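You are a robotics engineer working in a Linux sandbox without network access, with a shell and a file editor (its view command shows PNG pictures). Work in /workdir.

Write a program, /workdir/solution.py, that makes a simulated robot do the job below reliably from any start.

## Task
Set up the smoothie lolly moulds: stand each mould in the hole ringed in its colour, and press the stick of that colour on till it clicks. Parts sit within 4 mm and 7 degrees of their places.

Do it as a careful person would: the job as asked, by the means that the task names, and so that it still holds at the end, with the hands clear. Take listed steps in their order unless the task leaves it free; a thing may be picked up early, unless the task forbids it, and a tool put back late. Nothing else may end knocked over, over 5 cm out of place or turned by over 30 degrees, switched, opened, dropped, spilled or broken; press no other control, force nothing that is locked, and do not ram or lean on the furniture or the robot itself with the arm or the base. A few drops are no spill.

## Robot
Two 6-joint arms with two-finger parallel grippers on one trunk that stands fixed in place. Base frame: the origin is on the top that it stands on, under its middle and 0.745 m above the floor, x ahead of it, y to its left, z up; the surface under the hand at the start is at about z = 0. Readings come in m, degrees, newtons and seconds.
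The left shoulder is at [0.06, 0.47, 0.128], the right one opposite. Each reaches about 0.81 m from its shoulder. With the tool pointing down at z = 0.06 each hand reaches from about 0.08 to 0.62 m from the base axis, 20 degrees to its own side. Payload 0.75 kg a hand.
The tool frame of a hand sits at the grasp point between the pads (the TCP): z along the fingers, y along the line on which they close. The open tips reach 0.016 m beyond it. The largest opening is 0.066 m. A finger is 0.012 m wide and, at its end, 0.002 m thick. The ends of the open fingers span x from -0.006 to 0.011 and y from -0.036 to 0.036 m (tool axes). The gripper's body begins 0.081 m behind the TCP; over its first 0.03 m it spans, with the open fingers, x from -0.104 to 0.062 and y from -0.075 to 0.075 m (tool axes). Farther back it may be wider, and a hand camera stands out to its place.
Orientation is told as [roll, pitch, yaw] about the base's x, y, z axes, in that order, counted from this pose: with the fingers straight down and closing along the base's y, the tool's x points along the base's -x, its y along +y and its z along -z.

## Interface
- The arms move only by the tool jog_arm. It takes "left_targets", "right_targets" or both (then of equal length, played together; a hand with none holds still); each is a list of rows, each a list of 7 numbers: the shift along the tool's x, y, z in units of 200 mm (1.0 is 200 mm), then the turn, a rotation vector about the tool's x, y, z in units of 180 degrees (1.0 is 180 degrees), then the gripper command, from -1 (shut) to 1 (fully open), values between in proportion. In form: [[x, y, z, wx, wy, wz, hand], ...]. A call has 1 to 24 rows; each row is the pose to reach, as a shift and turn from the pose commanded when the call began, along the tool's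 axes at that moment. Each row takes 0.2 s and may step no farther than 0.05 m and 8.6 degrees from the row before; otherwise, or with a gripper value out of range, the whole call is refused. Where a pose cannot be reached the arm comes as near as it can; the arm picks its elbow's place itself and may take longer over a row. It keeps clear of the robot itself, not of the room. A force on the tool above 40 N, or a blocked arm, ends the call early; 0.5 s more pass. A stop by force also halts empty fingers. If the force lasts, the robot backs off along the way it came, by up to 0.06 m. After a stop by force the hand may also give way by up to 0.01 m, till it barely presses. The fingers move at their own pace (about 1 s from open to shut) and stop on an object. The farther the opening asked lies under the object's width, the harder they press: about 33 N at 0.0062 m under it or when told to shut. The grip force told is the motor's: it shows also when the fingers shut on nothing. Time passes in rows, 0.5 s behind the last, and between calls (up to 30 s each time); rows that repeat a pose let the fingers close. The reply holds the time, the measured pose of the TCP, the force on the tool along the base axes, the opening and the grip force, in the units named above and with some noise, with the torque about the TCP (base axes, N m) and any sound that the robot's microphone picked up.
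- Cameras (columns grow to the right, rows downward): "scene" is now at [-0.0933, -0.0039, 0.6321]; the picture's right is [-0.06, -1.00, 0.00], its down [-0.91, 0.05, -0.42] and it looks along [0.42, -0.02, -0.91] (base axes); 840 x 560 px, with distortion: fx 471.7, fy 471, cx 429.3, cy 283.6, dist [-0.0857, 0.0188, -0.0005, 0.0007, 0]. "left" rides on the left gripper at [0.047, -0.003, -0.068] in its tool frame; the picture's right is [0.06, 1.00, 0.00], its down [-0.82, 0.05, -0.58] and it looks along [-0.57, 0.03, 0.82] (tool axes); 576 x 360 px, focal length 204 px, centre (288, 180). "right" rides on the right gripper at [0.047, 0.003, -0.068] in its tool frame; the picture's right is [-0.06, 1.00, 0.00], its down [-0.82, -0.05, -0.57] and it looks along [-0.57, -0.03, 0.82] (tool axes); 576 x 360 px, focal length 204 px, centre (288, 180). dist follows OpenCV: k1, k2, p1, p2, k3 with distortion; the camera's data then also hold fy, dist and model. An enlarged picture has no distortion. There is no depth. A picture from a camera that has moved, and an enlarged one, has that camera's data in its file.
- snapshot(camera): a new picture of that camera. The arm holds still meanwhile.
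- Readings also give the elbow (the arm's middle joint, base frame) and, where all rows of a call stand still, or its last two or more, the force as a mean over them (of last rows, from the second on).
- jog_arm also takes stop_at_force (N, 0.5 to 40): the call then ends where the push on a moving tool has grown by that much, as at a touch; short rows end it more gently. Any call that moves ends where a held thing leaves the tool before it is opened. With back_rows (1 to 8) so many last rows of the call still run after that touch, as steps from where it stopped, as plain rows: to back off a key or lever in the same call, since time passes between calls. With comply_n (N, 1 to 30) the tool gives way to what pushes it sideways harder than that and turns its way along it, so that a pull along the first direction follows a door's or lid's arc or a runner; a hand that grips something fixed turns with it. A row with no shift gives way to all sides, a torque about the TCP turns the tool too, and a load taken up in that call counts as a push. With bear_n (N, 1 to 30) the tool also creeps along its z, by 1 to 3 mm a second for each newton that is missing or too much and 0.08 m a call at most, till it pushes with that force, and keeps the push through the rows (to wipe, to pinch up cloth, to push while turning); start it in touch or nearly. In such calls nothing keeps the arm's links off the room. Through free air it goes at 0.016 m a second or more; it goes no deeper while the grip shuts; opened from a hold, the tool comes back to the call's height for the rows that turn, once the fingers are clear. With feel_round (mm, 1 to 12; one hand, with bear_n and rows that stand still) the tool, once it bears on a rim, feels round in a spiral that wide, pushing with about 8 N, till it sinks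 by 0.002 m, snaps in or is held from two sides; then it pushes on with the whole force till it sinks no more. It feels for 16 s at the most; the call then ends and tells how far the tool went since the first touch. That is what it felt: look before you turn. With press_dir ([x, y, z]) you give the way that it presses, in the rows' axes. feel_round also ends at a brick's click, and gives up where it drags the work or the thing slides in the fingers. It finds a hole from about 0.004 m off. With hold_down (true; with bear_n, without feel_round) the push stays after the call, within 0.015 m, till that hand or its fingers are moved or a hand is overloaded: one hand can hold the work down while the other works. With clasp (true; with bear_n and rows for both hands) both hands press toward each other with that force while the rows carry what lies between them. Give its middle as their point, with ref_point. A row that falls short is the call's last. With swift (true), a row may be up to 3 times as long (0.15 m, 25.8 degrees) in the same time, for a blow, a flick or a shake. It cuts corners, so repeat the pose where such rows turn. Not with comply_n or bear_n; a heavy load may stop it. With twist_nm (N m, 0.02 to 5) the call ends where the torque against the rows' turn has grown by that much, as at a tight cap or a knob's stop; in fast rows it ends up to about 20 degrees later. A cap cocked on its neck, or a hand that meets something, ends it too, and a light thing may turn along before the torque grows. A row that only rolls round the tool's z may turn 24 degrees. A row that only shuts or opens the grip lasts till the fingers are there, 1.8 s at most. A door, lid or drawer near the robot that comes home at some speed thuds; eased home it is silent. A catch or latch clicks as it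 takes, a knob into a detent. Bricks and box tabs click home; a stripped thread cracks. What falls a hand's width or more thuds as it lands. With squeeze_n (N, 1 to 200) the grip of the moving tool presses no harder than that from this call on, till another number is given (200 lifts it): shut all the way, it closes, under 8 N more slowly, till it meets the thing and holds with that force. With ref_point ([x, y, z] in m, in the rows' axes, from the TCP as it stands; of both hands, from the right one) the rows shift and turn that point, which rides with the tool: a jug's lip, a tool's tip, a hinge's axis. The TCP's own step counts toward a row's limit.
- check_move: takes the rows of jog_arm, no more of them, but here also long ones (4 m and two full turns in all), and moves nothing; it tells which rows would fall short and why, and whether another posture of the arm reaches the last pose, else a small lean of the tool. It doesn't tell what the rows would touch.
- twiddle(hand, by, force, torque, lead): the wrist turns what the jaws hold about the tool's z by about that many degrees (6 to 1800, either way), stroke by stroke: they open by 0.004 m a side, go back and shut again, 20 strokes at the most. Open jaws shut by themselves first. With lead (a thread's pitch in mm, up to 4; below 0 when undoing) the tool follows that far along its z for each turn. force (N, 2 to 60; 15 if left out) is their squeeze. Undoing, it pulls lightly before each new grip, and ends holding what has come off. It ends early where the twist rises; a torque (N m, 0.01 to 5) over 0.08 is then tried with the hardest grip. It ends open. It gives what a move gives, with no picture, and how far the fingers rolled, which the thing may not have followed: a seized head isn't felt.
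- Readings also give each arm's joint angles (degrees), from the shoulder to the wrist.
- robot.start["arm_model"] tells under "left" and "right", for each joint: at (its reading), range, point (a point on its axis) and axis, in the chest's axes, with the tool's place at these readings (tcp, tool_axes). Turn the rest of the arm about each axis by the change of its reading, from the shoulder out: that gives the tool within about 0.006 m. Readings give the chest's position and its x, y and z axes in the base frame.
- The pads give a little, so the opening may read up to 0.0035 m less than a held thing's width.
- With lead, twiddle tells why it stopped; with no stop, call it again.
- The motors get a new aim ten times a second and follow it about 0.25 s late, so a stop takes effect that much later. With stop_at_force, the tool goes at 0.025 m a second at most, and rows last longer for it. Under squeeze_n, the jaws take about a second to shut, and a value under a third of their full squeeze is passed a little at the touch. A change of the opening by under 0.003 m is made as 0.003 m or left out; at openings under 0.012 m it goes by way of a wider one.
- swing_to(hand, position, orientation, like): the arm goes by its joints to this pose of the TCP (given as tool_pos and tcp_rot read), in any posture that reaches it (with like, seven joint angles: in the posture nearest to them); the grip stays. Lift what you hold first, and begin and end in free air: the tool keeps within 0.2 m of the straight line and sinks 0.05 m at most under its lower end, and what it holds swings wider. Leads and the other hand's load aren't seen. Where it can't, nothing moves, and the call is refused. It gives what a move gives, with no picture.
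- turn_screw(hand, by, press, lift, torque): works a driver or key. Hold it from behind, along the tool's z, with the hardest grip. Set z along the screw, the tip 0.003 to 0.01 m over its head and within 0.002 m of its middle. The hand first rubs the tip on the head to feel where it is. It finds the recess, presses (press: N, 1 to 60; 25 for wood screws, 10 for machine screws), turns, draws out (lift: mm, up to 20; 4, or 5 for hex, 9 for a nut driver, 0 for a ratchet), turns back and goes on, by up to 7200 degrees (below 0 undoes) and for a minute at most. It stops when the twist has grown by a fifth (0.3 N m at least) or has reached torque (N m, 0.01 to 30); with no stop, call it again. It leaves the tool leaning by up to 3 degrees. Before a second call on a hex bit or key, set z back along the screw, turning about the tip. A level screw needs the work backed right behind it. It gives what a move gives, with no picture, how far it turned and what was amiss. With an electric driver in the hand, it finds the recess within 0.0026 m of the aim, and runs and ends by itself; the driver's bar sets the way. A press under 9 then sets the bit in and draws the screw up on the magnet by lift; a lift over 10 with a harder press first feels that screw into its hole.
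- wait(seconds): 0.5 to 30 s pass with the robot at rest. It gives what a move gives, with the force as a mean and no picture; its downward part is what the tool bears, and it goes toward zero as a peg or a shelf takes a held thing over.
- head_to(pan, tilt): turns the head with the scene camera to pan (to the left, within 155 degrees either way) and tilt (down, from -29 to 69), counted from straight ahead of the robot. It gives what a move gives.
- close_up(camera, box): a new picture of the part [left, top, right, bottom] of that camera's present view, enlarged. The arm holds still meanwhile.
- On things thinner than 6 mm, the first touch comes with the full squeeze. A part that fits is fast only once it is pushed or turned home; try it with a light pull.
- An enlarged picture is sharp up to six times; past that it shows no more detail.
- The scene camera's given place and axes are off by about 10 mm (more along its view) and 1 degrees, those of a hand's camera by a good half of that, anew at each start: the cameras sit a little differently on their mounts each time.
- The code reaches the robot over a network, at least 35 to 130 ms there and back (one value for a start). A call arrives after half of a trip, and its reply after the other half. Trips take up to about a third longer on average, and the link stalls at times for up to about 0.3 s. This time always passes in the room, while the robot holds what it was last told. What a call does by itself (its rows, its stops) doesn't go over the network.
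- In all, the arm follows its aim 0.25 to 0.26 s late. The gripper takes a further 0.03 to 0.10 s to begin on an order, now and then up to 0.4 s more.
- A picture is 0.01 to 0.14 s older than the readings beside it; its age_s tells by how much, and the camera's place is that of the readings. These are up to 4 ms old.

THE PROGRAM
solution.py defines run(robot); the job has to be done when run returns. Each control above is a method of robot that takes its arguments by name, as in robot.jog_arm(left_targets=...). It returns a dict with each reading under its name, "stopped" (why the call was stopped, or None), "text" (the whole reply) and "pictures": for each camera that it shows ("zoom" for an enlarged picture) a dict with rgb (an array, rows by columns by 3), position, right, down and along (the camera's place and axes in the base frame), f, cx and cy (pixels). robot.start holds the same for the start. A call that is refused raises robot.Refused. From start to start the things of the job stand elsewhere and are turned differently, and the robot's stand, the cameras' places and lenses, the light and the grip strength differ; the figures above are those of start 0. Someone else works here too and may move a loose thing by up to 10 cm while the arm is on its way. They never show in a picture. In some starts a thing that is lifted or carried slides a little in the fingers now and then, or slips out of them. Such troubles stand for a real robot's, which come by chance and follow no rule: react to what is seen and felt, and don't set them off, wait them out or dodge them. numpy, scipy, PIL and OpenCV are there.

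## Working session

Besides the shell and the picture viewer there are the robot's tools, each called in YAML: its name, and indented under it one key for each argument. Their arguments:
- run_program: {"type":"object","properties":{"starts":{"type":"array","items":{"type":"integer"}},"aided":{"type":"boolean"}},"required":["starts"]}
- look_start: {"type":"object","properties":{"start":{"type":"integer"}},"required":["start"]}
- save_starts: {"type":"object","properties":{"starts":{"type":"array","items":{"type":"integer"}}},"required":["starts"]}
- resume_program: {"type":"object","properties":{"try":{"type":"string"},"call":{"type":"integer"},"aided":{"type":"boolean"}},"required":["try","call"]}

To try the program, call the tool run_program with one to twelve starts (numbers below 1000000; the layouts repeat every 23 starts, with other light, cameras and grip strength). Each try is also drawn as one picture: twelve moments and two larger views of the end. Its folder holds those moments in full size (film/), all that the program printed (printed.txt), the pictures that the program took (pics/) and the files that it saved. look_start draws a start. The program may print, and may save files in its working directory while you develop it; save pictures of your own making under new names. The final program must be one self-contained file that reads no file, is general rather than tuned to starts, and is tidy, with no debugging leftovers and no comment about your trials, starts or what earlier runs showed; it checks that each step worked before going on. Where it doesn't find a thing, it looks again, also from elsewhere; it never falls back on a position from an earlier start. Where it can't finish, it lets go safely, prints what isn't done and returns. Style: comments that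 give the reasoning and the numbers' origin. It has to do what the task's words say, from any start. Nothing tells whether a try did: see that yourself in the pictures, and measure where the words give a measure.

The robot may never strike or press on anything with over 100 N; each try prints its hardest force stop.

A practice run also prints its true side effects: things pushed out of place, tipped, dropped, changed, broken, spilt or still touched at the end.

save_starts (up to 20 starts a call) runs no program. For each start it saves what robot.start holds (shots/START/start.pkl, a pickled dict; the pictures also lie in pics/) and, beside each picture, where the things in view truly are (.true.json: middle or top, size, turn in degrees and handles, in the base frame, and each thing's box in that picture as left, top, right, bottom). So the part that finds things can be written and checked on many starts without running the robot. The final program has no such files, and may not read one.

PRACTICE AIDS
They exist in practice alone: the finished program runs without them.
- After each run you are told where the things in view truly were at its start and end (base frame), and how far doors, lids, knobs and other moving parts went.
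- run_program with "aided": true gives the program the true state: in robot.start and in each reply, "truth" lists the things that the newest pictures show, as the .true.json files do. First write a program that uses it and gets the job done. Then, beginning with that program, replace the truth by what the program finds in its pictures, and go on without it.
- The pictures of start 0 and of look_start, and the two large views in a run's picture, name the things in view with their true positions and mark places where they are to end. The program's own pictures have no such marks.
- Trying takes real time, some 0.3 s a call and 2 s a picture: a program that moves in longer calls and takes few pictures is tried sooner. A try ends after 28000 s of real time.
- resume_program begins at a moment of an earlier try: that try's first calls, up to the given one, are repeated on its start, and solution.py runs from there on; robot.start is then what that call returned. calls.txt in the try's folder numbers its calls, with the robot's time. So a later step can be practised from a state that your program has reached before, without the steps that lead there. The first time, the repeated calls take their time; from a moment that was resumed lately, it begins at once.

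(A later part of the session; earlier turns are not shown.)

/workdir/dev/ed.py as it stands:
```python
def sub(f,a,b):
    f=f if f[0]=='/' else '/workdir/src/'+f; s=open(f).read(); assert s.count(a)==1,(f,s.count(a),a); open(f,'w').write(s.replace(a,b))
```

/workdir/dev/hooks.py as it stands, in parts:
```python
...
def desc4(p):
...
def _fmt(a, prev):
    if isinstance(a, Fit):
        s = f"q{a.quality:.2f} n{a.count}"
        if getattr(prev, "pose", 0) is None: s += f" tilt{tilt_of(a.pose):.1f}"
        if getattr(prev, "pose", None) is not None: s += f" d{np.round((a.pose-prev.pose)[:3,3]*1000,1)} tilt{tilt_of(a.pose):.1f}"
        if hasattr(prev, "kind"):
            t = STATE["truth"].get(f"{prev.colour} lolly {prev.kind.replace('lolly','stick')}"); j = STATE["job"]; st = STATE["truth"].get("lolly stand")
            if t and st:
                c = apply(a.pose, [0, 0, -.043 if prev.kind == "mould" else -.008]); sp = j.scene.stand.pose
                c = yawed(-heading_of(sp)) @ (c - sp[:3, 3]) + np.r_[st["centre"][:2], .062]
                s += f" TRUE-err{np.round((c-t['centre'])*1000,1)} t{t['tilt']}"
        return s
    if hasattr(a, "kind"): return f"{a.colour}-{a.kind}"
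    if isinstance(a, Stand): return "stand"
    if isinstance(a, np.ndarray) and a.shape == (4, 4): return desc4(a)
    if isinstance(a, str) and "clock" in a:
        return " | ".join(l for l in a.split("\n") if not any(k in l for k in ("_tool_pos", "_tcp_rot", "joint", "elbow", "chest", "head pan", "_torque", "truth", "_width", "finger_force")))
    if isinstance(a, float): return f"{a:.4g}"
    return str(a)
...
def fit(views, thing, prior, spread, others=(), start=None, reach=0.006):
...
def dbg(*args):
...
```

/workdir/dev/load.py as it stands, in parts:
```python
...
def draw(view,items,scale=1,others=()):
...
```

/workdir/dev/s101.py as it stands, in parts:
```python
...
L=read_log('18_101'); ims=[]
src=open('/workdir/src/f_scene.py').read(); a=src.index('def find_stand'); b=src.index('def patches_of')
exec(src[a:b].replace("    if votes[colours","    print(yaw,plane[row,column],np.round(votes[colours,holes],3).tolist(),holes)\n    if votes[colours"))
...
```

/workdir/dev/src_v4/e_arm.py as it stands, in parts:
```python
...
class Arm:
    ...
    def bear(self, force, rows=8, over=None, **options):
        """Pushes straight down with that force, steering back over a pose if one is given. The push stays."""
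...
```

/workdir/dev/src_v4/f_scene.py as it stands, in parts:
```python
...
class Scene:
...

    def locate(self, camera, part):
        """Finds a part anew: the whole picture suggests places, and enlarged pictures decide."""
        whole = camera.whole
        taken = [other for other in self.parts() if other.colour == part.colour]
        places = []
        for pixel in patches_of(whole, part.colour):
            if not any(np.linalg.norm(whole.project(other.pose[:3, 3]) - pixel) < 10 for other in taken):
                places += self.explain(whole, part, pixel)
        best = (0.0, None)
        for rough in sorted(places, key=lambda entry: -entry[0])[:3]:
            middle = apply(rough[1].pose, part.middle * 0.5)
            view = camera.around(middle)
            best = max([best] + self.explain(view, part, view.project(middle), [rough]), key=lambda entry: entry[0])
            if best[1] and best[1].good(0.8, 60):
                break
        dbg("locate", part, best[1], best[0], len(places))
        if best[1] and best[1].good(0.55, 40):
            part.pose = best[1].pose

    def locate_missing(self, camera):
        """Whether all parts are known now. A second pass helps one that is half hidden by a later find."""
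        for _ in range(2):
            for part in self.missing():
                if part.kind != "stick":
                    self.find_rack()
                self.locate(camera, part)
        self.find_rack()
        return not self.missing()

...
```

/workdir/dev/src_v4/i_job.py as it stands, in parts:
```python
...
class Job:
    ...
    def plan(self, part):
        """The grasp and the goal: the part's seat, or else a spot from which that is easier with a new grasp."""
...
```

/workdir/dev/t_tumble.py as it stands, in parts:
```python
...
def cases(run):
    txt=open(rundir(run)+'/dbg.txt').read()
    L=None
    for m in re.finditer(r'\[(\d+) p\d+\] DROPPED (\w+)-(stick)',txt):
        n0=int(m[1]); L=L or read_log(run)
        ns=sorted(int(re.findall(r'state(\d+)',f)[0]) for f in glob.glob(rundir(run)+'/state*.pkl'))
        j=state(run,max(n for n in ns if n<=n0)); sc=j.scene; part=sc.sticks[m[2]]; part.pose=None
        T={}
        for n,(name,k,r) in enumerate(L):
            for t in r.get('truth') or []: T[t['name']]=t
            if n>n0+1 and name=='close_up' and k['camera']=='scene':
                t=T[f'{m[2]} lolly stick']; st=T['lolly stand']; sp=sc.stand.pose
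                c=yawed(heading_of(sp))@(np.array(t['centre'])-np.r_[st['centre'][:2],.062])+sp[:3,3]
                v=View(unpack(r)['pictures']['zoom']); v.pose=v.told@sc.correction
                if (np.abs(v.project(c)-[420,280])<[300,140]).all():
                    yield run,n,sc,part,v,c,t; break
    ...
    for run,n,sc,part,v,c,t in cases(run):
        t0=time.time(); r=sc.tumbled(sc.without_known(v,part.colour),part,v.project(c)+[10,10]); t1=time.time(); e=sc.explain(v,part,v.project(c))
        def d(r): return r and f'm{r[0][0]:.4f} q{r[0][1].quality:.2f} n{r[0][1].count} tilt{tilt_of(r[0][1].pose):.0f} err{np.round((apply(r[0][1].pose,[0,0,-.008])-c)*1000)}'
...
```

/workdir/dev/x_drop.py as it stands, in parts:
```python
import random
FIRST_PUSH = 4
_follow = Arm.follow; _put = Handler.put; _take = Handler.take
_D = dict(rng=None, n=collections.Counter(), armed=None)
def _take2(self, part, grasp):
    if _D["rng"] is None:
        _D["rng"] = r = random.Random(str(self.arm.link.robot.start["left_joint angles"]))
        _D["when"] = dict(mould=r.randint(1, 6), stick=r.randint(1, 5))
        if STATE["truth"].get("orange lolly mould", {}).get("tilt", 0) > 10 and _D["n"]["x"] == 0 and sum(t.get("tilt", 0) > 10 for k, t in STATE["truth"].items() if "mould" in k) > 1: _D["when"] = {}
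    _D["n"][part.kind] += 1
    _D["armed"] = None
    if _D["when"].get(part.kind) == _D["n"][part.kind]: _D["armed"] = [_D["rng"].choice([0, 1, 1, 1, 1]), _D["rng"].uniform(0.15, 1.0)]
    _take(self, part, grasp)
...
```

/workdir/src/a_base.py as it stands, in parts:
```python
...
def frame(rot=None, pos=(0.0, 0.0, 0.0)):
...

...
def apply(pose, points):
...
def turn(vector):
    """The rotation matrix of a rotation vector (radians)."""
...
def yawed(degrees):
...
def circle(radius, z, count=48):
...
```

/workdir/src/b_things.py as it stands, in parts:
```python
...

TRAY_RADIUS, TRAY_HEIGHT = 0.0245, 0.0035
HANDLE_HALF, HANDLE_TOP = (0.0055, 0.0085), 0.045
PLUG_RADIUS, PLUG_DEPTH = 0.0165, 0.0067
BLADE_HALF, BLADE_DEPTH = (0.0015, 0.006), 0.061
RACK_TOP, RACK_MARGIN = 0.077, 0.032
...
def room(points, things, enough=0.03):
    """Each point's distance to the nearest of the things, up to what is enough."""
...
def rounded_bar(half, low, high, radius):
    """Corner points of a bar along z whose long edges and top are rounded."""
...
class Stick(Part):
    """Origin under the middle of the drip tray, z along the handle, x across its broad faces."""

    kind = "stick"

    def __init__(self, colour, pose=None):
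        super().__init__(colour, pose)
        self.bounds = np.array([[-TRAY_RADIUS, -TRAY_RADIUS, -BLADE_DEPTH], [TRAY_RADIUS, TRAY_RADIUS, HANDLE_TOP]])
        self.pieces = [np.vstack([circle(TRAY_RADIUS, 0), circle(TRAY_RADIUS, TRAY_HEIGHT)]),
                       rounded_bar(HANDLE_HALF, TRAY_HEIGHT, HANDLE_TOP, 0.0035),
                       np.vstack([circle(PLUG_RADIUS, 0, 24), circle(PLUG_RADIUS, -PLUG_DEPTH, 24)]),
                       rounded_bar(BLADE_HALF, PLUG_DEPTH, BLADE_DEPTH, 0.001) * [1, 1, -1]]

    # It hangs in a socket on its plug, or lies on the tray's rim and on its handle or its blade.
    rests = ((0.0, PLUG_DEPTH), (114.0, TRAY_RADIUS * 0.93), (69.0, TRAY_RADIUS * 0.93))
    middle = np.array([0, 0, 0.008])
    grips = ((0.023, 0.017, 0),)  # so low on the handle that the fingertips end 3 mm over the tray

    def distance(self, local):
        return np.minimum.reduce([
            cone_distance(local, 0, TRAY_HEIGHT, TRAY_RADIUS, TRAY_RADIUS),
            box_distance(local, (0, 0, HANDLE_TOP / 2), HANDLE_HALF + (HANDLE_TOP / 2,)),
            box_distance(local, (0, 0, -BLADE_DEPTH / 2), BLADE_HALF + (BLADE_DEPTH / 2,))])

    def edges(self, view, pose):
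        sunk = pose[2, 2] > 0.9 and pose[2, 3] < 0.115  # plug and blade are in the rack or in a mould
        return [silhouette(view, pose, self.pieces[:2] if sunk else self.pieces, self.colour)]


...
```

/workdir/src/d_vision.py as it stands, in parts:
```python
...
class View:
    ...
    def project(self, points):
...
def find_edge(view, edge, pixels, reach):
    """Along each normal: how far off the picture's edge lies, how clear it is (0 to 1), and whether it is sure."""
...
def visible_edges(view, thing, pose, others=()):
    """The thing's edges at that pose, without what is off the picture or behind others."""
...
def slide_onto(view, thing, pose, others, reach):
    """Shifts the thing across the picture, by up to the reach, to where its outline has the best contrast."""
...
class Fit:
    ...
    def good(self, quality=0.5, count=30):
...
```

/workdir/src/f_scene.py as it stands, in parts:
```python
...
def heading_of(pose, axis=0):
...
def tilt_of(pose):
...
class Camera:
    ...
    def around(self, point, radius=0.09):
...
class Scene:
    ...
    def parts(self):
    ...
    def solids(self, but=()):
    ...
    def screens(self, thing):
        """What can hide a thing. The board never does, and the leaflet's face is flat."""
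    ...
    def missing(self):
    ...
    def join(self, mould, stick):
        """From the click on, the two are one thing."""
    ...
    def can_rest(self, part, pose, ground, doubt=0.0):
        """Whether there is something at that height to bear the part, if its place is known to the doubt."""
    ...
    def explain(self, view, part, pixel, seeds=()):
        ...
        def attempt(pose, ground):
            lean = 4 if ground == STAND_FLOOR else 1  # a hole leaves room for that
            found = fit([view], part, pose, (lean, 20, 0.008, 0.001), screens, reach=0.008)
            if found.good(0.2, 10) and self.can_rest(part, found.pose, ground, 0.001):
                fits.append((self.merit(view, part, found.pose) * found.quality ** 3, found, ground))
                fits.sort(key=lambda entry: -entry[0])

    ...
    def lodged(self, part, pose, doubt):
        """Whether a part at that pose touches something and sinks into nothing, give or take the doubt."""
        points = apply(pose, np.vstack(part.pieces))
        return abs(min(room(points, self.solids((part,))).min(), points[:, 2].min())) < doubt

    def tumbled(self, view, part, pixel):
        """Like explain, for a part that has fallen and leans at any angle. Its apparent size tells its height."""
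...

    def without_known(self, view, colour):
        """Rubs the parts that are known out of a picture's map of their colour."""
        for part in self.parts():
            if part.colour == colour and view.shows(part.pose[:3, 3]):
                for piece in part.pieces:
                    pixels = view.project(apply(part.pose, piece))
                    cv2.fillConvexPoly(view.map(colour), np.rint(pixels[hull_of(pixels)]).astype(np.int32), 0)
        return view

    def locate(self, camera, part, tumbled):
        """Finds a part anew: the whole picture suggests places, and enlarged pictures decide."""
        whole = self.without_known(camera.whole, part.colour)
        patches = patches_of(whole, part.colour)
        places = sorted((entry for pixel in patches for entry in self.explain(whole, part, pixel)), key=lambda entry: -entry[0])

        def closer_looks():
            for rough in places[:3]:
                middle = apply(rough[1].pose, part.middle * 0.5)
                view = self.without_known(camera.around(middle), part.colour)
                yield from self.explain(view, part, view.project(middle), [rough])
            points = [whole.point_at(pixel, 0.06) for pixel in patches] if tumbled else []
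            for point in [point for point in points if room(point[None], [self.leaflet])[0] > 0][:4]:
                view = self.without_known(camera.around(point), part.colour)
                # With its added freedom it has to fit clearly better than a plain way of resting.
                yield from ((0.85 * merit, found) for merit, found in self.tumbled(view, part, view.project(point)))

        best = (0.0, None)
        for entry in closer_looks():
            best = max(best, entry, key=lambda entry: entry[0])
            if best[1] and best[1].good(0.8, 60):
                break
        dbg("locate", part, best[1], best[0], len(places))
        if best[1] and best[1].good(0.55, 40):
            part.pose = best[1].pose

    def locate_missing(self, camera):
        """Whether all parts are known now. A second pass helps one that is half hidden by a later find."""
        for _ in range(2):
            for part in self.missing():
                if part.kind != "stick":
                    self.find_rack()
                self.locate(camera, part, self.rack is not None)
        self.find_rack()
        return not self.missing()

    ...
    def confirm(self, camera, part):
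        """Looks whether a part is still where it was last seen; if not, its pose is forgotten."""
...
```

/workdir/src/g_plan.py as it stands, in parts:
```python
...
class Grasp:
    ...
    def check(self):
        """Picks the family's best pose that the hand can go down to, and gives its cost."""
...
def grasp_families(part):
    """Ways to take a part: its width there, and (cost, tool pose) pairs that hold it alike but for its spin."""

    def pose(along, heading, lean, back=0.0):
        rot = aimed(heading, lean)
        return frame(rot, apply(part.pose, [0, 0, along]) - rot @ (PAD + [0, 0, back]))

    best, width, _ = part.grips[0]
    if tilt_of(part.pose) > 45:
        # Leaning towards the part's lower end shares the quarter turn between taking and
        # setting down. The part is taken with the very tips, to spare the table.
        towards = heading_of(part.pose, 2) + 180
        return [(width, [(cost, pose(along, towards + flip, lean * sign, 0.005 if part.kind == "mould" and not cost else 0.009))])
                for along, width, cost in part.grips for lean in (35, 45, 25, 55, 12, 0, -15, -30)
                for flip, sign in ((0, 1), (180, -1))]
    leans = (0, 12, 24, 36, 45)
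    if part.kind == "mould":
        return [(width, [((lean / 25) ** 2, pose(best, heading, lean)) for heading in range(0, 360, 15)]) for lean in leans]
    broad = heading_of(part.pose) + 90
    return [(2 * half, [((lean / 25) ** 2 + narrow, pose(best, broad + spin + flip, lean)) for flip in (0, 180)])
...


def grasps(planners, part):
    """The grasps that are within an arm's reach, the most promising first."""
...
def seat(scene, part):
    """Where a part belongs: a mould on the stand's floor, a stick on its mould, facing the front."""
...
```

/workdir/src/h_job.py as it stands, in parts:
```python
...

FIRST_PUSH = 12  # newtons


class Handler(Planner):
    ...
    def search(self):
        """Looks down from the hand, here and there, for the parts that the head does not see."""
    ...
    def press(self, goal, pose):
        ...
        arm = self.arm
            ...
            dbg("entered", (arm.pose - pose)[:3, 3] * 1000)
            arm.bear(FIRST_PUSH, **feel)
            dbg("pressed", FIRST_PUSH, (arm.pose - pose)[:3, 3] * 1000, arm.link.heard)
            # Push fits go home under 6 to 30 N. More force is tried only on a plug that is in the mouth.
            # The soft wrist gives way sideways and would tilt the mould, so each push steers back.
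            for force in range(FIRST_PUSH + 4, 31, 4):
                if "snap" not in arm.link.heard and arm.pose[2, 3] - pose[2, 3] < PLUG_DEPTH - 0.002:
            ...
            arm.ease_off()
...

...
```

View /tmp/show.png

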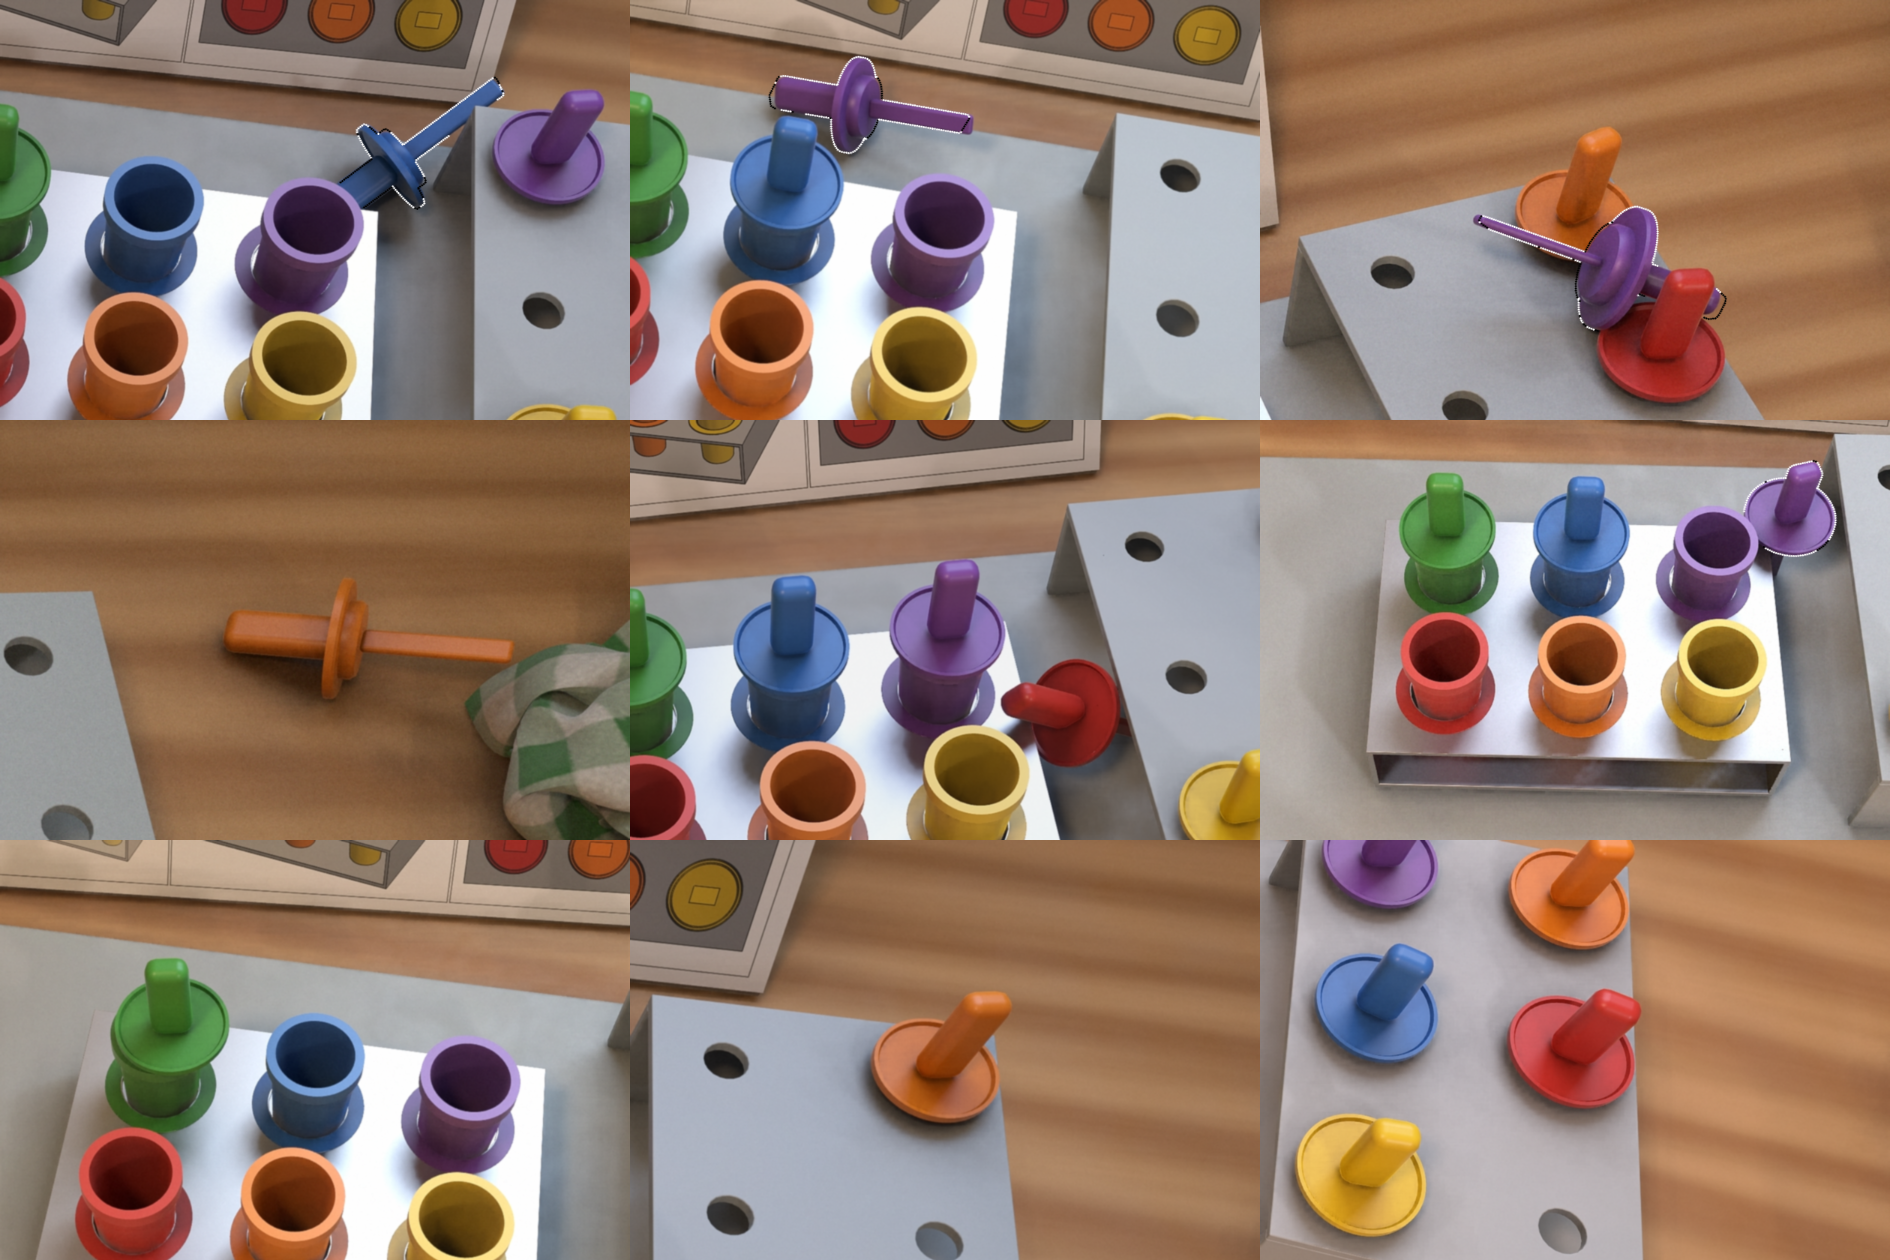

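```bash
cd /workdir/dev; cat > t_tumble2.py <<'E'
from t_tumble import *
ims=[]
for run in sys.argv[1:]:
    for run,n,sc,part,v,c,t in cases(run):
        R=[]; scr=sc.screens(part)
        for h in range(0,360,10):
            rot=yawed(h)@turn([0,math.radians(t['tilt']),0]); p=frame(rot,c+rot@[0,0,.008]); p,con=slide_onto(v,part,p,scr,0.006); R.append((con,p))
        con,p=max(R,key=lambda r:r[0]); F=[]
        for spin in (0,45,90,135):
            f=fit([v],part,p@frame(yawed(spin)),(20,20,.02,.02),scr,reach=.008); f=fit([v],part,f.pose,(20,20,.01,.01),scr,reach=.005); F.append(f)
        f=max(F,key=lambda f:f.count); pts=apply(f.pose,np.vstack(part.pieces))
        print(run,round(con,2),[round(f.quality,2) for f in F],round(tilt_of(f.pose)),np.round((apply(f.pose,[0,0,-.008])-c)*1000),{type(o).__name__:round(room(pts,[o]).min()*1000) for o in sc.solids([part]) if room(pts,[o]).min()<.007},round(pts[:,2].min()*1000))
        im=draw(v,[(part,f.pose)],2,scr); x,y=np.clip(v.project(c)*2,[315,250],[1365,870]).astype(int); ims.append(im[y-250:y+250,x-315:x+315])
ims+=[ims[0]*0]*(-len(ims)%3)
cv2.imwrite('/tmp/show.png',np.vstack([np.hstack(ims[i:i+3]) for i in range(0,len(ims),3)]))
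E
python3 t_tumble2.py 18_114 18_92 18_103 18_97 18_104
```

```text
18_114 0.43 [0.68, 0.68, 0.67, 0.67] 115 [ 4. -2. -7.] {'Sheet': -7, 'Block': 5} 5
18_92 0.46 [0.76, 0.76, 0.75, 0.75] 106 [ 3.  0. -3.] {'Sheet': -3} 9
18_103 0.35 [0.81, 0.81, 0.85, 0.81] 108 [ 6. -6. -9.] {'Block': -8, 'Stick': -2} 68
18_97 0.15 [0.72, 0.73, 0.71, 0.71] 111 [ 4. -3. -4.] {} -5
18_104 0.71 [0.77, 0.97, 0.97, 0.82] 51 [ 2. -1. -3.] {'Stand': 5, 'Sheet': -2, 'Block': -19} 10
```

View /tmp/show.png

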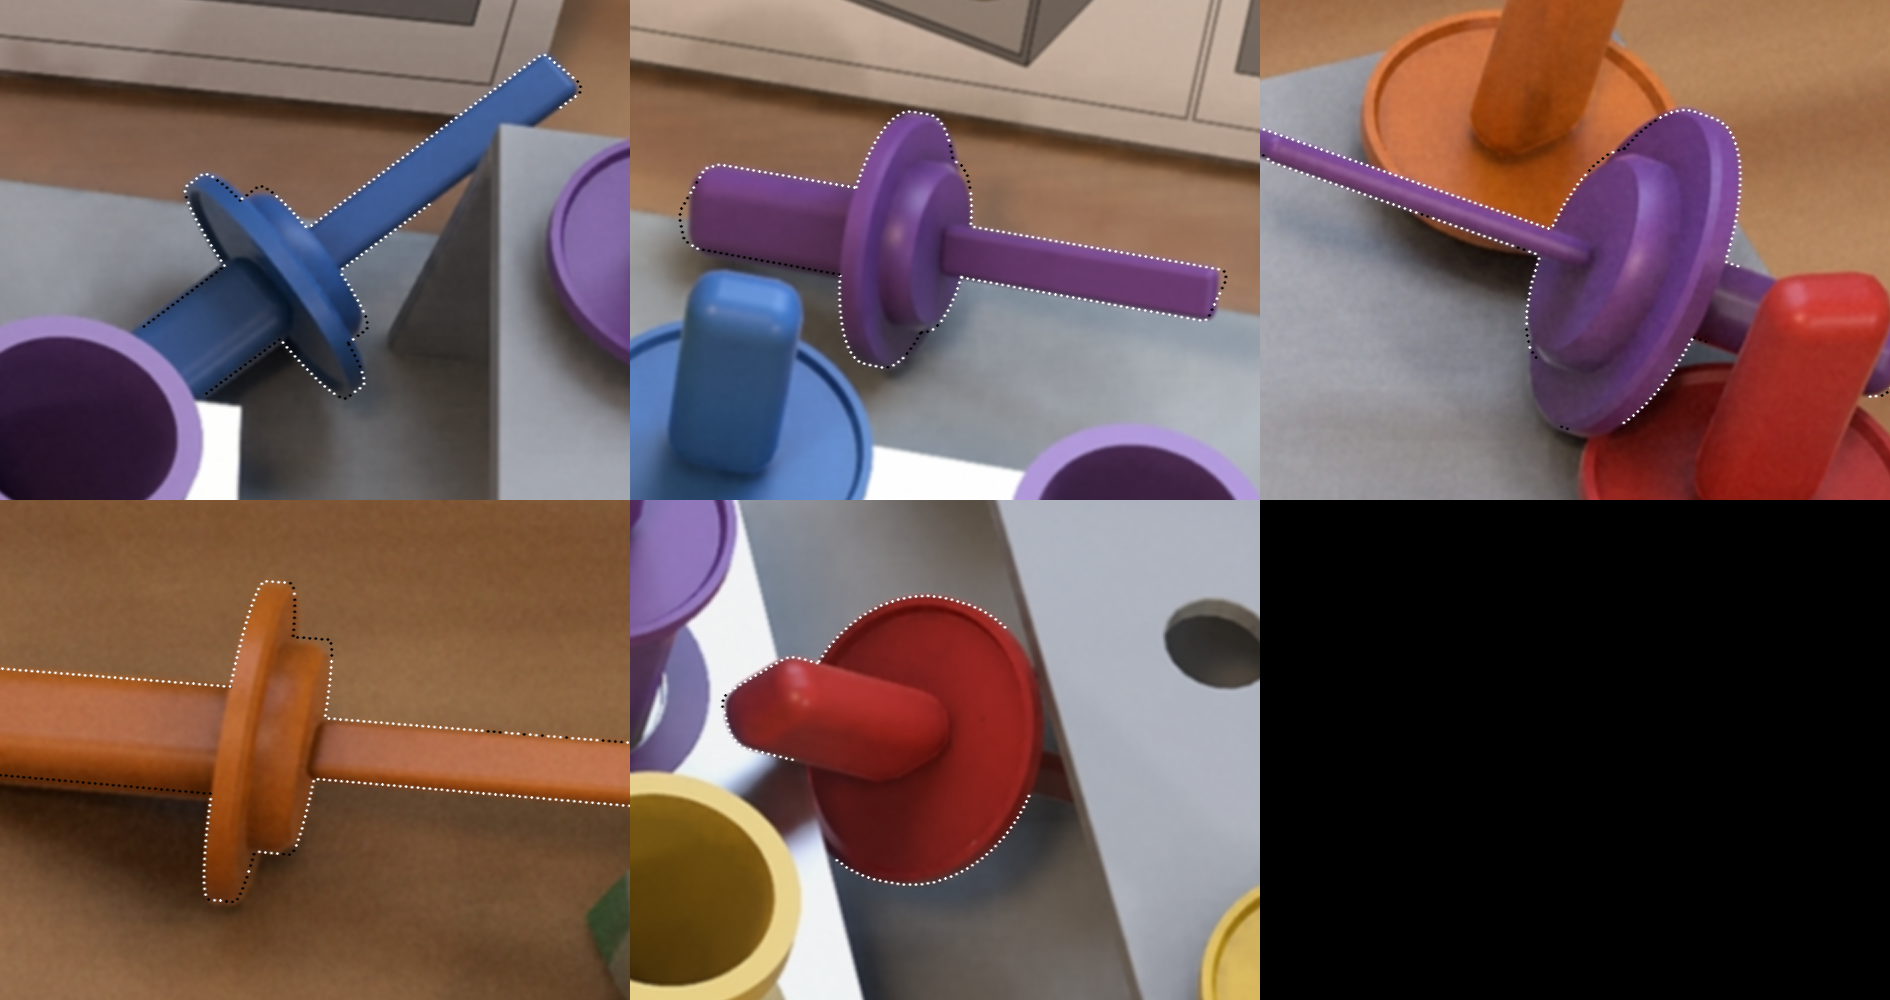

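```bash
cd /workdir/dev; cat > t_dims.py <<'E'
from t_tumble import *
C=[]
for run in '18_114 18_92 18_103 18_97 18_104 18_106 18_102 18_95'.split():
    for run,n,sc,part,v,c,t in cases(run):
        R=[]; scr=sc.screens(part)
        for h in range(0,360,10):
            rot=yawed(h)@turn([0,math.radians(t['tilt']),0]); p=frame(rot,c+rot@[0,0,.008]); p,con=slide_onto(v,part,p,scr,0.006); R.append((con,p))
        con,p=max(R,key=lambda r:r[0]); F=[]
        for spin in (0,45,90,135):
            f=fit([v],part,p@frame(yawed(spin)),(20,20,.003,.001),scr,reach=.005); f=fit([v],part,f.pose,(20,20,.003,.0005),scr,reach=.003); F.append(f)
        C.append([v,part,max(F,key=lambda f:f.count).pose,scr,c])
P=dict(tr=24.5,th=3.5,hx=5.5,hy=8.5,ht=45,hr=3.5,pr=16.5,pd=6.7,bx=1.5,by=6,bd=61,pc=0.)
def pieces(P):
    q={k:v/1000 for k,v in P.items()}
    return [np.vstack([circle(q['tr'],0),circle(q['tr'],q['th'])]),rounded_bar((q['hx'],q['hy']),q['th'],q['ht'],q['hr']),
      np.vstack([circle(q['pr'],0,24),circle(q['pr']-q['pc'],-q['pd'],24)]),rounded_bar((q['bx'],q['by']),q['pd'],q['bd'],.001)*[1,1,-1]]
def score(P,show=False):
    S=[]
    for v,part,p,scr,c in C:
        part.pieces=pieces(P); f=fit([v],part,p,(20,20,.003,.0003),scr,reach=.001); s=0;n=0
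        for e in visible_edges(v,part,f.pose,scr):
            off,w,sure=find_edge(v,e,v.project(e.points),4); s+=(sure*np.exp(-.5*(off/.9)**2)).sum(); n+=len(off)
        S.append(s/n)
        if show: print(round(f.quality,2),end=' ')
    return np.mean(S)
best=score(P,True); print(best)
for step in (.6,.6,.3,.3,.15):
    for k in P:
        for d in (step,-step):
            Q=dict(P,**{k:P[k]+d}); s=score(Q)
            if s>best: best,P=s,Q; break
    print(round(best,3),{k:round(v,2) for k,v in P.items()})
score(P,True)
E
time python3 t_dims.py
```

```text
0.66 0.78 0.77 0.69 0.93 0.89 0.94 0.9 0.7718844144644019
0.846 {'tr': 24.5, 'th': 2.9, 'hx': 6.1, 'hy': 8.5, 'ht': 44.4, 'hr': 3.5, 'pr': 15.9, 'pd': 6.1, 'bx': 0.9, 'by': 6, 'bd': 60.4, 'pc': 0.0}
0.846 {'tr': 24.5, 'th': 2.9, 'hx': 6.1, 'hy': 8.5, 'ht': 44.4, 'hr': 3.5, 'pr': 15.9, 'pd': 6.1, 'bx': 0.9, 'by': 6, 'bd': 60.4, 'pc': 0.0}
0.855 {'tr': 24.5, 'th': 2.9, 'hx': 5.8, 'hy': 8.5, 'ht': 44.4, 'hr': 3.2, 'pr': 15.6, 'pd': 6.1, 'bx': 0.6, 'by': 5.7, 'bd': 60.4, 'pc': 0.0}
0.862 {'tr': 24.5, 'th': 2.9, 'hx': 5.8, 'hy': 8.5, 'ht': 44.4, 'hr': 3.5, 'pr': 15.6, 'pd': 6.1, 'bx': 0.6, 'by': 5.4, 'bd': 60.4, 'pc': 0.0}
0.867 {'tr': 24.5, 'th': 3.05, 'hx': 5.8, 'hy': 8.5, 'ht': 44.4, 'hr': 3.5, 'pr': 15.75, 'pd': 6.1, 'bx': 0.75, 'by': 5.25, 'bd': 60.25, 'pc': 0.0}
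0.9 0.93 0.87 0.88 0.96 0.91 0.94 0.93 
real	0m25.156s
user	0m25.118s
sys	0m0.196s
```

```bash
cd /workdir/dev; python3 - <<'E'
from ed import sub
sub('b_things.py','''TRAY_RADIUS, TRAY_HEIGHT = 0.0245, 0.0035
HANDLE_HALF, HANDLE_TOP = (0.0055, 0.0085), 0.045
PLUG_RADIUS, PLUG_DEPTH = 0.0165, 0.0067
BLADE_HALF, BLADE_DEPTH = (0.0015, 0.006), 0.061''','''TRAY_RADIUS, TRAY_HEIGHT = 0.0245, 0.0031
HANDLE_HALF, HANDLE_TOP = (0.0057, 0.0085), 0.0445
PLUG_RADIUS, PLUG_DEPTH = 0.0157, 0.0065
BLADE_HALF, BLADE_DEPTH = (0.001, 0.0053), 0.0605''')
sub('f_scene.py','''        points = apply(pose, np.vstack(part.pieces))
        return abs(min(room(points, self.solids((part,))).min(), points[:, 2].min())) < doubt
''','''        gaps = [min(room(points, self.solids((part,))).min(), points[:, 2].min())
                for points in (apply(pose, piece) for piece in part.pieces)]
        return min(gaps) < doubt and min(gaps[:2]) > -doubt  # a blade may be in a hole or under the rack
''')
sub('/workdir/dev/t_tumble.py',"part.pose=None\n","part.pose=None; part.pieces=Stick('red').pieces\n")
E
python3 t_tumble.py 18_114 18_92 18_103 18_97 18_104 18_106 18_94 18_102 18_95
```

```text
18_114 343 blue stick true 114 | free m0.0281 q0.90 n175 tilt114 err[-2. -0.  2.] 5.9s | rest m0.0277 q0.89 n172 tilt114 err[ 0. -1. -1.]
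18_92 320 purple stick true 107 | free m0.0523 q0.96 n223 tilt107 err[-1.  0.  2.] 5.5s | rest m0.0100 q0.55 n128 tilt113 err[1. 2. 0.]
18_103 357 purple stick true 108 | free m0.0261 q0.86 n216 tilt108 err[ 0. -0. -1.] 5.4s | rest m0.0022 q0.43 n99 tilt71 err[ 3. -5. -7.]
18_97 418 orange stick true 111 | free m0.0168 q0.64 n222 tilt111 err[-3.  0. -1.] 5.0s | rest []
18_104 351 red stick true 50 | free m0.0236 q0.96 n109 tilt50 err[ 1. -1. -1.] 4.8s | rest m0.0024 q0.50 n39 tilt114 err[ 10.   9. -12.]
18_106 335 purple stick true 1 | free m0.0235 q0.90 n105 tilt0 err[-0. -0.  1.] 4.1s | rest m0.0047 q0.60 n44 tilt114 err[ 19.  -6. -27.]
18_94 313 green stick true 2 | free m-0.0021 q0.76 n126 tilt3 err[ 0.  0. -0.] 5.0s | rest m0.0022 q0.63 n22 tilt114 err[ 43. -12. -65.]
18_102 418 orange stick true 0 | free m0.0202 q0.85 n172 tilt2 err[ 2. -2. -4.] 4.2s | rest m0.0256 q0.93 n187 tilt0 err[ 0. -0. -0.]
18_95 329 blue stick true 0 | free m0.0276 q0.93 n167 tilt0 err[ 1. -0. -0.] 4.4s | rest m0.0284 q0.94 n167 tilt0 err[ 1. -0. -0.]
```

```bash
cd /workdir/dev; cat > /tmp/e3.py <<'E'
import sys; sys.path.insert(0,'/workdir/dev')
from ed import sub
F='f_scene.py'
s=open('/workdir/src/'+F).read(); a=s.index('    def without_known'); b=s.index('    def locate(self'); open('/workdir/src/'+F,'w').write(s[:a]+s[b:])
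sub(F,"whole = self.without_known(camera.whole, part.colour)","whole = camera.whole")
sub(F,"view = self.without_known(camera.around(middle), part.colour)","view = camera.around(middle)")
sub(F,"view = self.without_known(camera.around(point), part.colour)","view = camera.around(point)")
sub(F,"[0] > 0][:4]","[0] > 0][:5]")
sub(F,'''            if found.good(0.2, 10) and self.can_rest(part, found.pose, ground, 0.001):''','''            sunk = room(apply(found.pose, np.vstack(part.pieces[:2])), self.parts()).min() < -0.008
            if found.good(0.2, 10) and self.can_rest(part, found.pose, ground, 0.001) and not sunk:''')
sub(F,'''        for part in self.parts():
            self.confirm(camera, part)
        self.locate_missing(camera)''','''        last = {part: part.pose for part in self.parts()}
        for part in last:
            self.confirm(camera, part)
        if self.rack is not None:
            # A stick that has fallen onto a part hides it, so sticks are sought before a part is given up.
            for stick in self.sticks.values():
                if stick.pose is None:
                    self.locate(camera, stick)
            for part in self.missing():
                if part in last:
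                    part.pose = last[part]
                    self.confirm(camera, part)
        self.locate_missing(camera)''')
sub(F,"def locate(self, camera, part, tumbled):","def locate(self, camera, part):")
sub(F,"self.locate(camera, part, self.rack is not None)","self.locate(camera, part)")
sub(F,"for pixel in patches] if tumbled else []","for pixel in patches] if self.rack is not None else []")
G='g_plan.py'
sub(G,'''    if tilt_of(part.pose) > 45:
        # Leaning towards''','''    tilt = tilt_of(part.pose)
    if tilt > 15:
        # Leaning towards''')
sub(G,'''for lean in (35, 45, 25, 55, 12, 0, -15, -30)
                for flip, sign in ((0, 1), (180, -1))]''','''for lean in (35, 45, 25, 55, 12, 0, -15, -30)
                for flip, sign in ((0, 1), (180, -1))
                if part.kind == "mould" or tilt - lean < 103]  # else the fingers would meet the tray''')
sub('b_things.py','''    grips = ((0.023, 0.017, 0),)  # so low on the handle that the fingertips end 3 mm over the tray''','''    # Best so low on the handle that the fingertips end 3 mm over the tray.
    grips = ((0.023, 0.017, 0), (0.034, 0.017, 2))''')
sub('/workdir/dev/t_tumble.py',"sc.without_known(v,part.colour)","v")
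sub('/workdir/dev/t_tumble.py',"part.pose=None;","part.pose=None; sc.job=j;")
E
python3 /tmp/e3.py; cat > t_tumble3.py <<'E'
from t_tumble import *
for run in sys.argv[1:]:
    for run,n,sc,part,v,c,t in cases(run):
        r=sc.tumbled(v,part,v.project(c)); part.pose=r[0][1].pose; j=sc.job
        if run=='18_94':
            m=sc.moulds['green']; f=fit([v],m,m.pose,(2,5,.003,.001),sc.screens(m),reach=.004); print('mould under it',f.quality,f.count)
        for late in (0,1):
            if late:
                for s in list(sc.sticks.values()):
                    if s is not part: s.pose=seat(sc,s).pose; sc.join(sc.moulds[s.colour],s)
            t0=time.time(); G=[g for g in grasps(j.handlers,part)]; ok=[g for g in G if g.check()<math.inf]; g,goal=j.plan(part)
            print(run,'late' if late else 'now',f'tilt{tilt_of(part.pose):.0f} h{heading_of(part.pose,2):.0f}',len(G),len(ok),g and (g.planner.arm.side,round(g.cost,1),desc4(g.pose),goal.into is not None,np.round(goal.pose[:3,3],2),round(tilt_of(goal.pose))),f'{time.time()-t0:.0f}s')
E
python3 t_tumble3.py 18_114 18_92 18_103 18_97 18_104 18_106 18_94
```

```text
18_114 now tilt114 h129 36 0 None 0s
18_114 late tilt114 h129 36 0 None 0s
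18_92 now tilt107 h76 20 7 ('left', np.float64(2.6), '[370.7  30.7  37.5] h76/l-25.0', False, array([ 0.3, -0.1,  0.1]), 0) 2s
18_92 late tilt107 h76 20 7 ('left', np.float64(2.6), '[370.7  30.7  37.5] h76/l-25.0', False, array([ 0.3, -0.1,  0.1]), 0) 2s
18_103 now tilt108 h-114 20 0 None 0s
18_103 late tilt108 h-114 20 20 ('right', np.float64(2.2), '[ 317.  -412.9   96.5] h-114/l-55.0', False, array([ 0.3, -0.3,  0.1]), 0) 0s
18_97 now tilt112 h64 20 2 ('right', np.float64(1.8), '[ 385.6 -364.8   20.9] h64/l-12.0', False, array([ 0.3, -0.2,  0.1]), 0) 0s
18_97 late tilt112 h64 20 2 ('right', np.float64(1.8), '[ 385.6 -364.8   20.9] h64/l-12.0', False, array([ 0.3, -0.2,  0.1]), 0) 0s
18_104 now tilt50 h102 44 2 ('right', np.float64(11.3), '[ 290.6 -182.8   82.1] h-78/l-30.0', False, array([ 0.3, -0.3,  0.1]), 0) 0s
18_104 late tilt50 h102 44 2 ('right', np.float64(11.3), '[ 290.6 -182.8   82.1] h-78/l-30.0', False, array([ 0.3, -0.3,  0.1]), 0) 0s
18_106 now tilt0 h70 13 11 ('right', np.float64(0.2), '[ 296.9 -147.7   96.5] h-251/l0.0', True, array([ 0.3, -0.1,  0.1]), 0) 0s
18_106 late tilt0 h70 13 10 ('right', np.float64(0.2), '[ 296.9 -147.7   96.5] h-251/l0.0', True, array([ 0.3, -0.1,  0.1]), 0) 0s
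mould under it 0.825 33
18_94 now tilt3 h89 15 13 ('left', np.float64(0.0), '[253.7  83.6 133. ] h-80/l0.0', True, array([0.2, 0.1, 0.1]), 0) 0s
18_94 late tilt3 h89 15 12 ('left', np.float64(0.0), '[253.7  83.6 133. ] h-80/l0.0', True, array([0.2, 0.1, 0.1]), 0) 0s
```

```bash
cd /workdir; python3 - <<'E'
import glob,re,collections,numpy as np
for b in ('018','017','025'):
    R=collections.defaultdict(list); n=0
    for f in glob.glob(f'runs/{b}_start*/dbg.txt'):
        for l in open(f):
            if ' entered ' in l: e=np.array(re.search(r'\[([^\]]*)\]$',l.strip())[1].split(),float); n+=1
            m=re.search(r'pressed (\d+) \[([^\]]*)\] (.*)',l)
            if m: R[int(m[1]),'snap' in m[3]].append(np.hypot(*(np.array(m[2].split(),float))[:2]))
    print(b,n,{k:(len(v),np.round(np.percentile(v,[50,100]),1).tolist()) for k,v in sorted(R.items())})
E
grep -E "hold .*mould" runs/018_start108/dbg.txt | sed 's/TRUE-err/E/' | cut -c1-140 | head -14
```

```text
018 55 {(4, False): (10, [1.9, 3.1]), (4, True): (45, [1.2, 2.1]), (8, True): (9, [0.9, 2.4])}
017 66 {(12, False): (3, [3.0, 4.0]), (12, True): (63, [2.2, 4.0]), (20, False): (1, [6.4, 6.4]), (20, True): (2, [4.8, 4.8]), (30, True): (1, [14.0, 14.0])}
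025 24 {(12, False): (1, [2.9, 2.9]), (12, True): (23, [1.3, 3.6]), (16, True): (1, [2.2, 2.2])}
[67 p40] hold purple-mould q0.86 n162 d[ 1.1 -0.4 -0.7] tilt1.5 E[-0.4  0.2  1.1] t0 [ 0.2 -0.1 -6.5] h-14/l-12.5
[69 p41] hold purple-mould q0.89 n170 d[-0.  -0.1 -0.1] tilt1.0 E[-0.2 -0.4 -0.5] t1 [ 0.  -0.2 -6.4] h-14/l-12.4
[76 p42] hold purple-mould q0.97 n153 d[0.  0.2 0.1] tilt0.2 E[-0.7  0.4 -0.2] t1 [ 0.2 -0.1 -6.5] h-14/l-12.6
[109 p46] hold blue-mould q0.96 n174 d[-0.1 -0.2 -1.7] tilt85.4 E[-0.6  0.3 -1.3] t85 [32.9 -0.4 25. ] h-181/l-115.6
[112 p47] hold blue-mould q0.95 n172 d[-0.  -0.1 -0.2] tilt84.7 E[-0.1 -0.9  0. ] t84 [32.8 -0.4 25.3] h-181/l-115.7
[130 p51] hold blue-mould q0.96 n111 d[-1.2 -1.5  2.6] tilt85.7 E[-0.2 -0.3  1.5] t85 [-1.8  0.1 -3.3] h0/l-51.3
[133 p52] hold blue-mould q0.90 n104 d[0.2 0.3 0.3] tilt0.3 E[-0.5  0.1 -0.7] t1 [-1.8  0.1 -3.7] h-0/l-51.2
[139 p53] hold blue-mould q0.89 n95 d[-1.3 -1.3 -0.4] tilt0.6 E[-1.7 -0.9 -0.3] t1 [-2.6 -0.3 -2.1] h0/l-51.1
[157 p57] hold green-mould q0.96 n174 d[ 0.8 -0.8 -0.6] tilt1.0 E[ 0.1 -0.3 -0.8] t0 [ 2.1  0.  -6.2] h-37/l-0.3
[159 p58] hold green-mould q0.95 n173 d[-0.1 -0.   0. ] tilt0.4 E[-0.3 -0.5  0. ] t1 [ 2.1 -0.1 -6.2] h-37/l-0.5
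[161 p59] hold green-mould q0.97 n156 d[-0.1 -0.   0.1] tilt0.5 E[ 0.1 -0.1 -0.4] t1 [ 2.1 -0.2 -6.3] h-37/l-0.7
[182 p63] hold yellow-mould q0.85 n151 d[ 0.1  0.2 -0.4] tilt1.4 E[-0.1 -0.8 -0.4] t0 [ 1.6  0.1 -5.9] h60/l-12.4
[184 p64] hold yellow-mould q0.89 n156 d[-0.3  0.2 -0.3] tilt0.8 E[-0.3 -0.   0. ] t1 [ 1.3  0.1 -5.5] h60/l-11.9
[189 p65] hold yellow-mould q0.97 n141 d[ 0.2 -0.1  0.1] tilt0.4 E[ 0.6 -0.1  0.4] t1 [ 1.5  0.1 -5.7] h60/l-12.2
```

```bash
cd /workdir; python3 - <<'E'
import sys; sys.path.insert(0,'dev')
from ed import sub
sub('h_job.py','''FIRST_PUSH = 12  # newtons

''','''PUSHES = range(6, 31, 4)  # push fits go home under 6 to 30 N

''')
sub('h_job.py','''            arm.bear(FIRST_PUSH, **feel)
            dbg("pressed", FIRST_PUSH, (arm.pose - pose)[:3, 3] * 1000, arm.link.heard)
            # Push fits go home under 6 to 30 N. More force is tried only on a plug that is in the mouth.
''','''            arm.bear(PUSHES[0], **feel)
            dbg("pressed", PUSHES[0], (arm.pose - pose)[:3, 3] * 1000, arm.link.heard)
            # More force is tried only on a plug that is in the mouth.
''')
sub('h_job.py','for force in range(FIRST_PUSH + 4, 31, 4):','for force in PUSHES[1:]:')
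sub('/workdir/dev/x_drop.py','FIRST_PUSH = 4\n','')
s=open('dev/x_drop.py').read()
a=s.index('        _D["when"] = dict('); b=s.index('    _D["n"][part.kind] += 1')
s=s[:a]+'        _D["when"] = dict(mould=[], stick=[r.randint(1, 3), r.randint(5, 6)])\n'+s[b:]
s=s.replace('if _D["when"].get(part.kind) == _D["n"][part.kind]: _D["armed"] = [_D["rng"].choice([0, 1, 1, 1, 1])','if _D["n"][part.kind] in _D["when"].get(part.kind, []): _D["armed"] = [_D["rng"].choice([1, 1, 1, 1])')
open('dev/x_drop.py','w').write(s)
E
python3 dev/build.py dev/x_drop.py
```

```text
2144 lines
```

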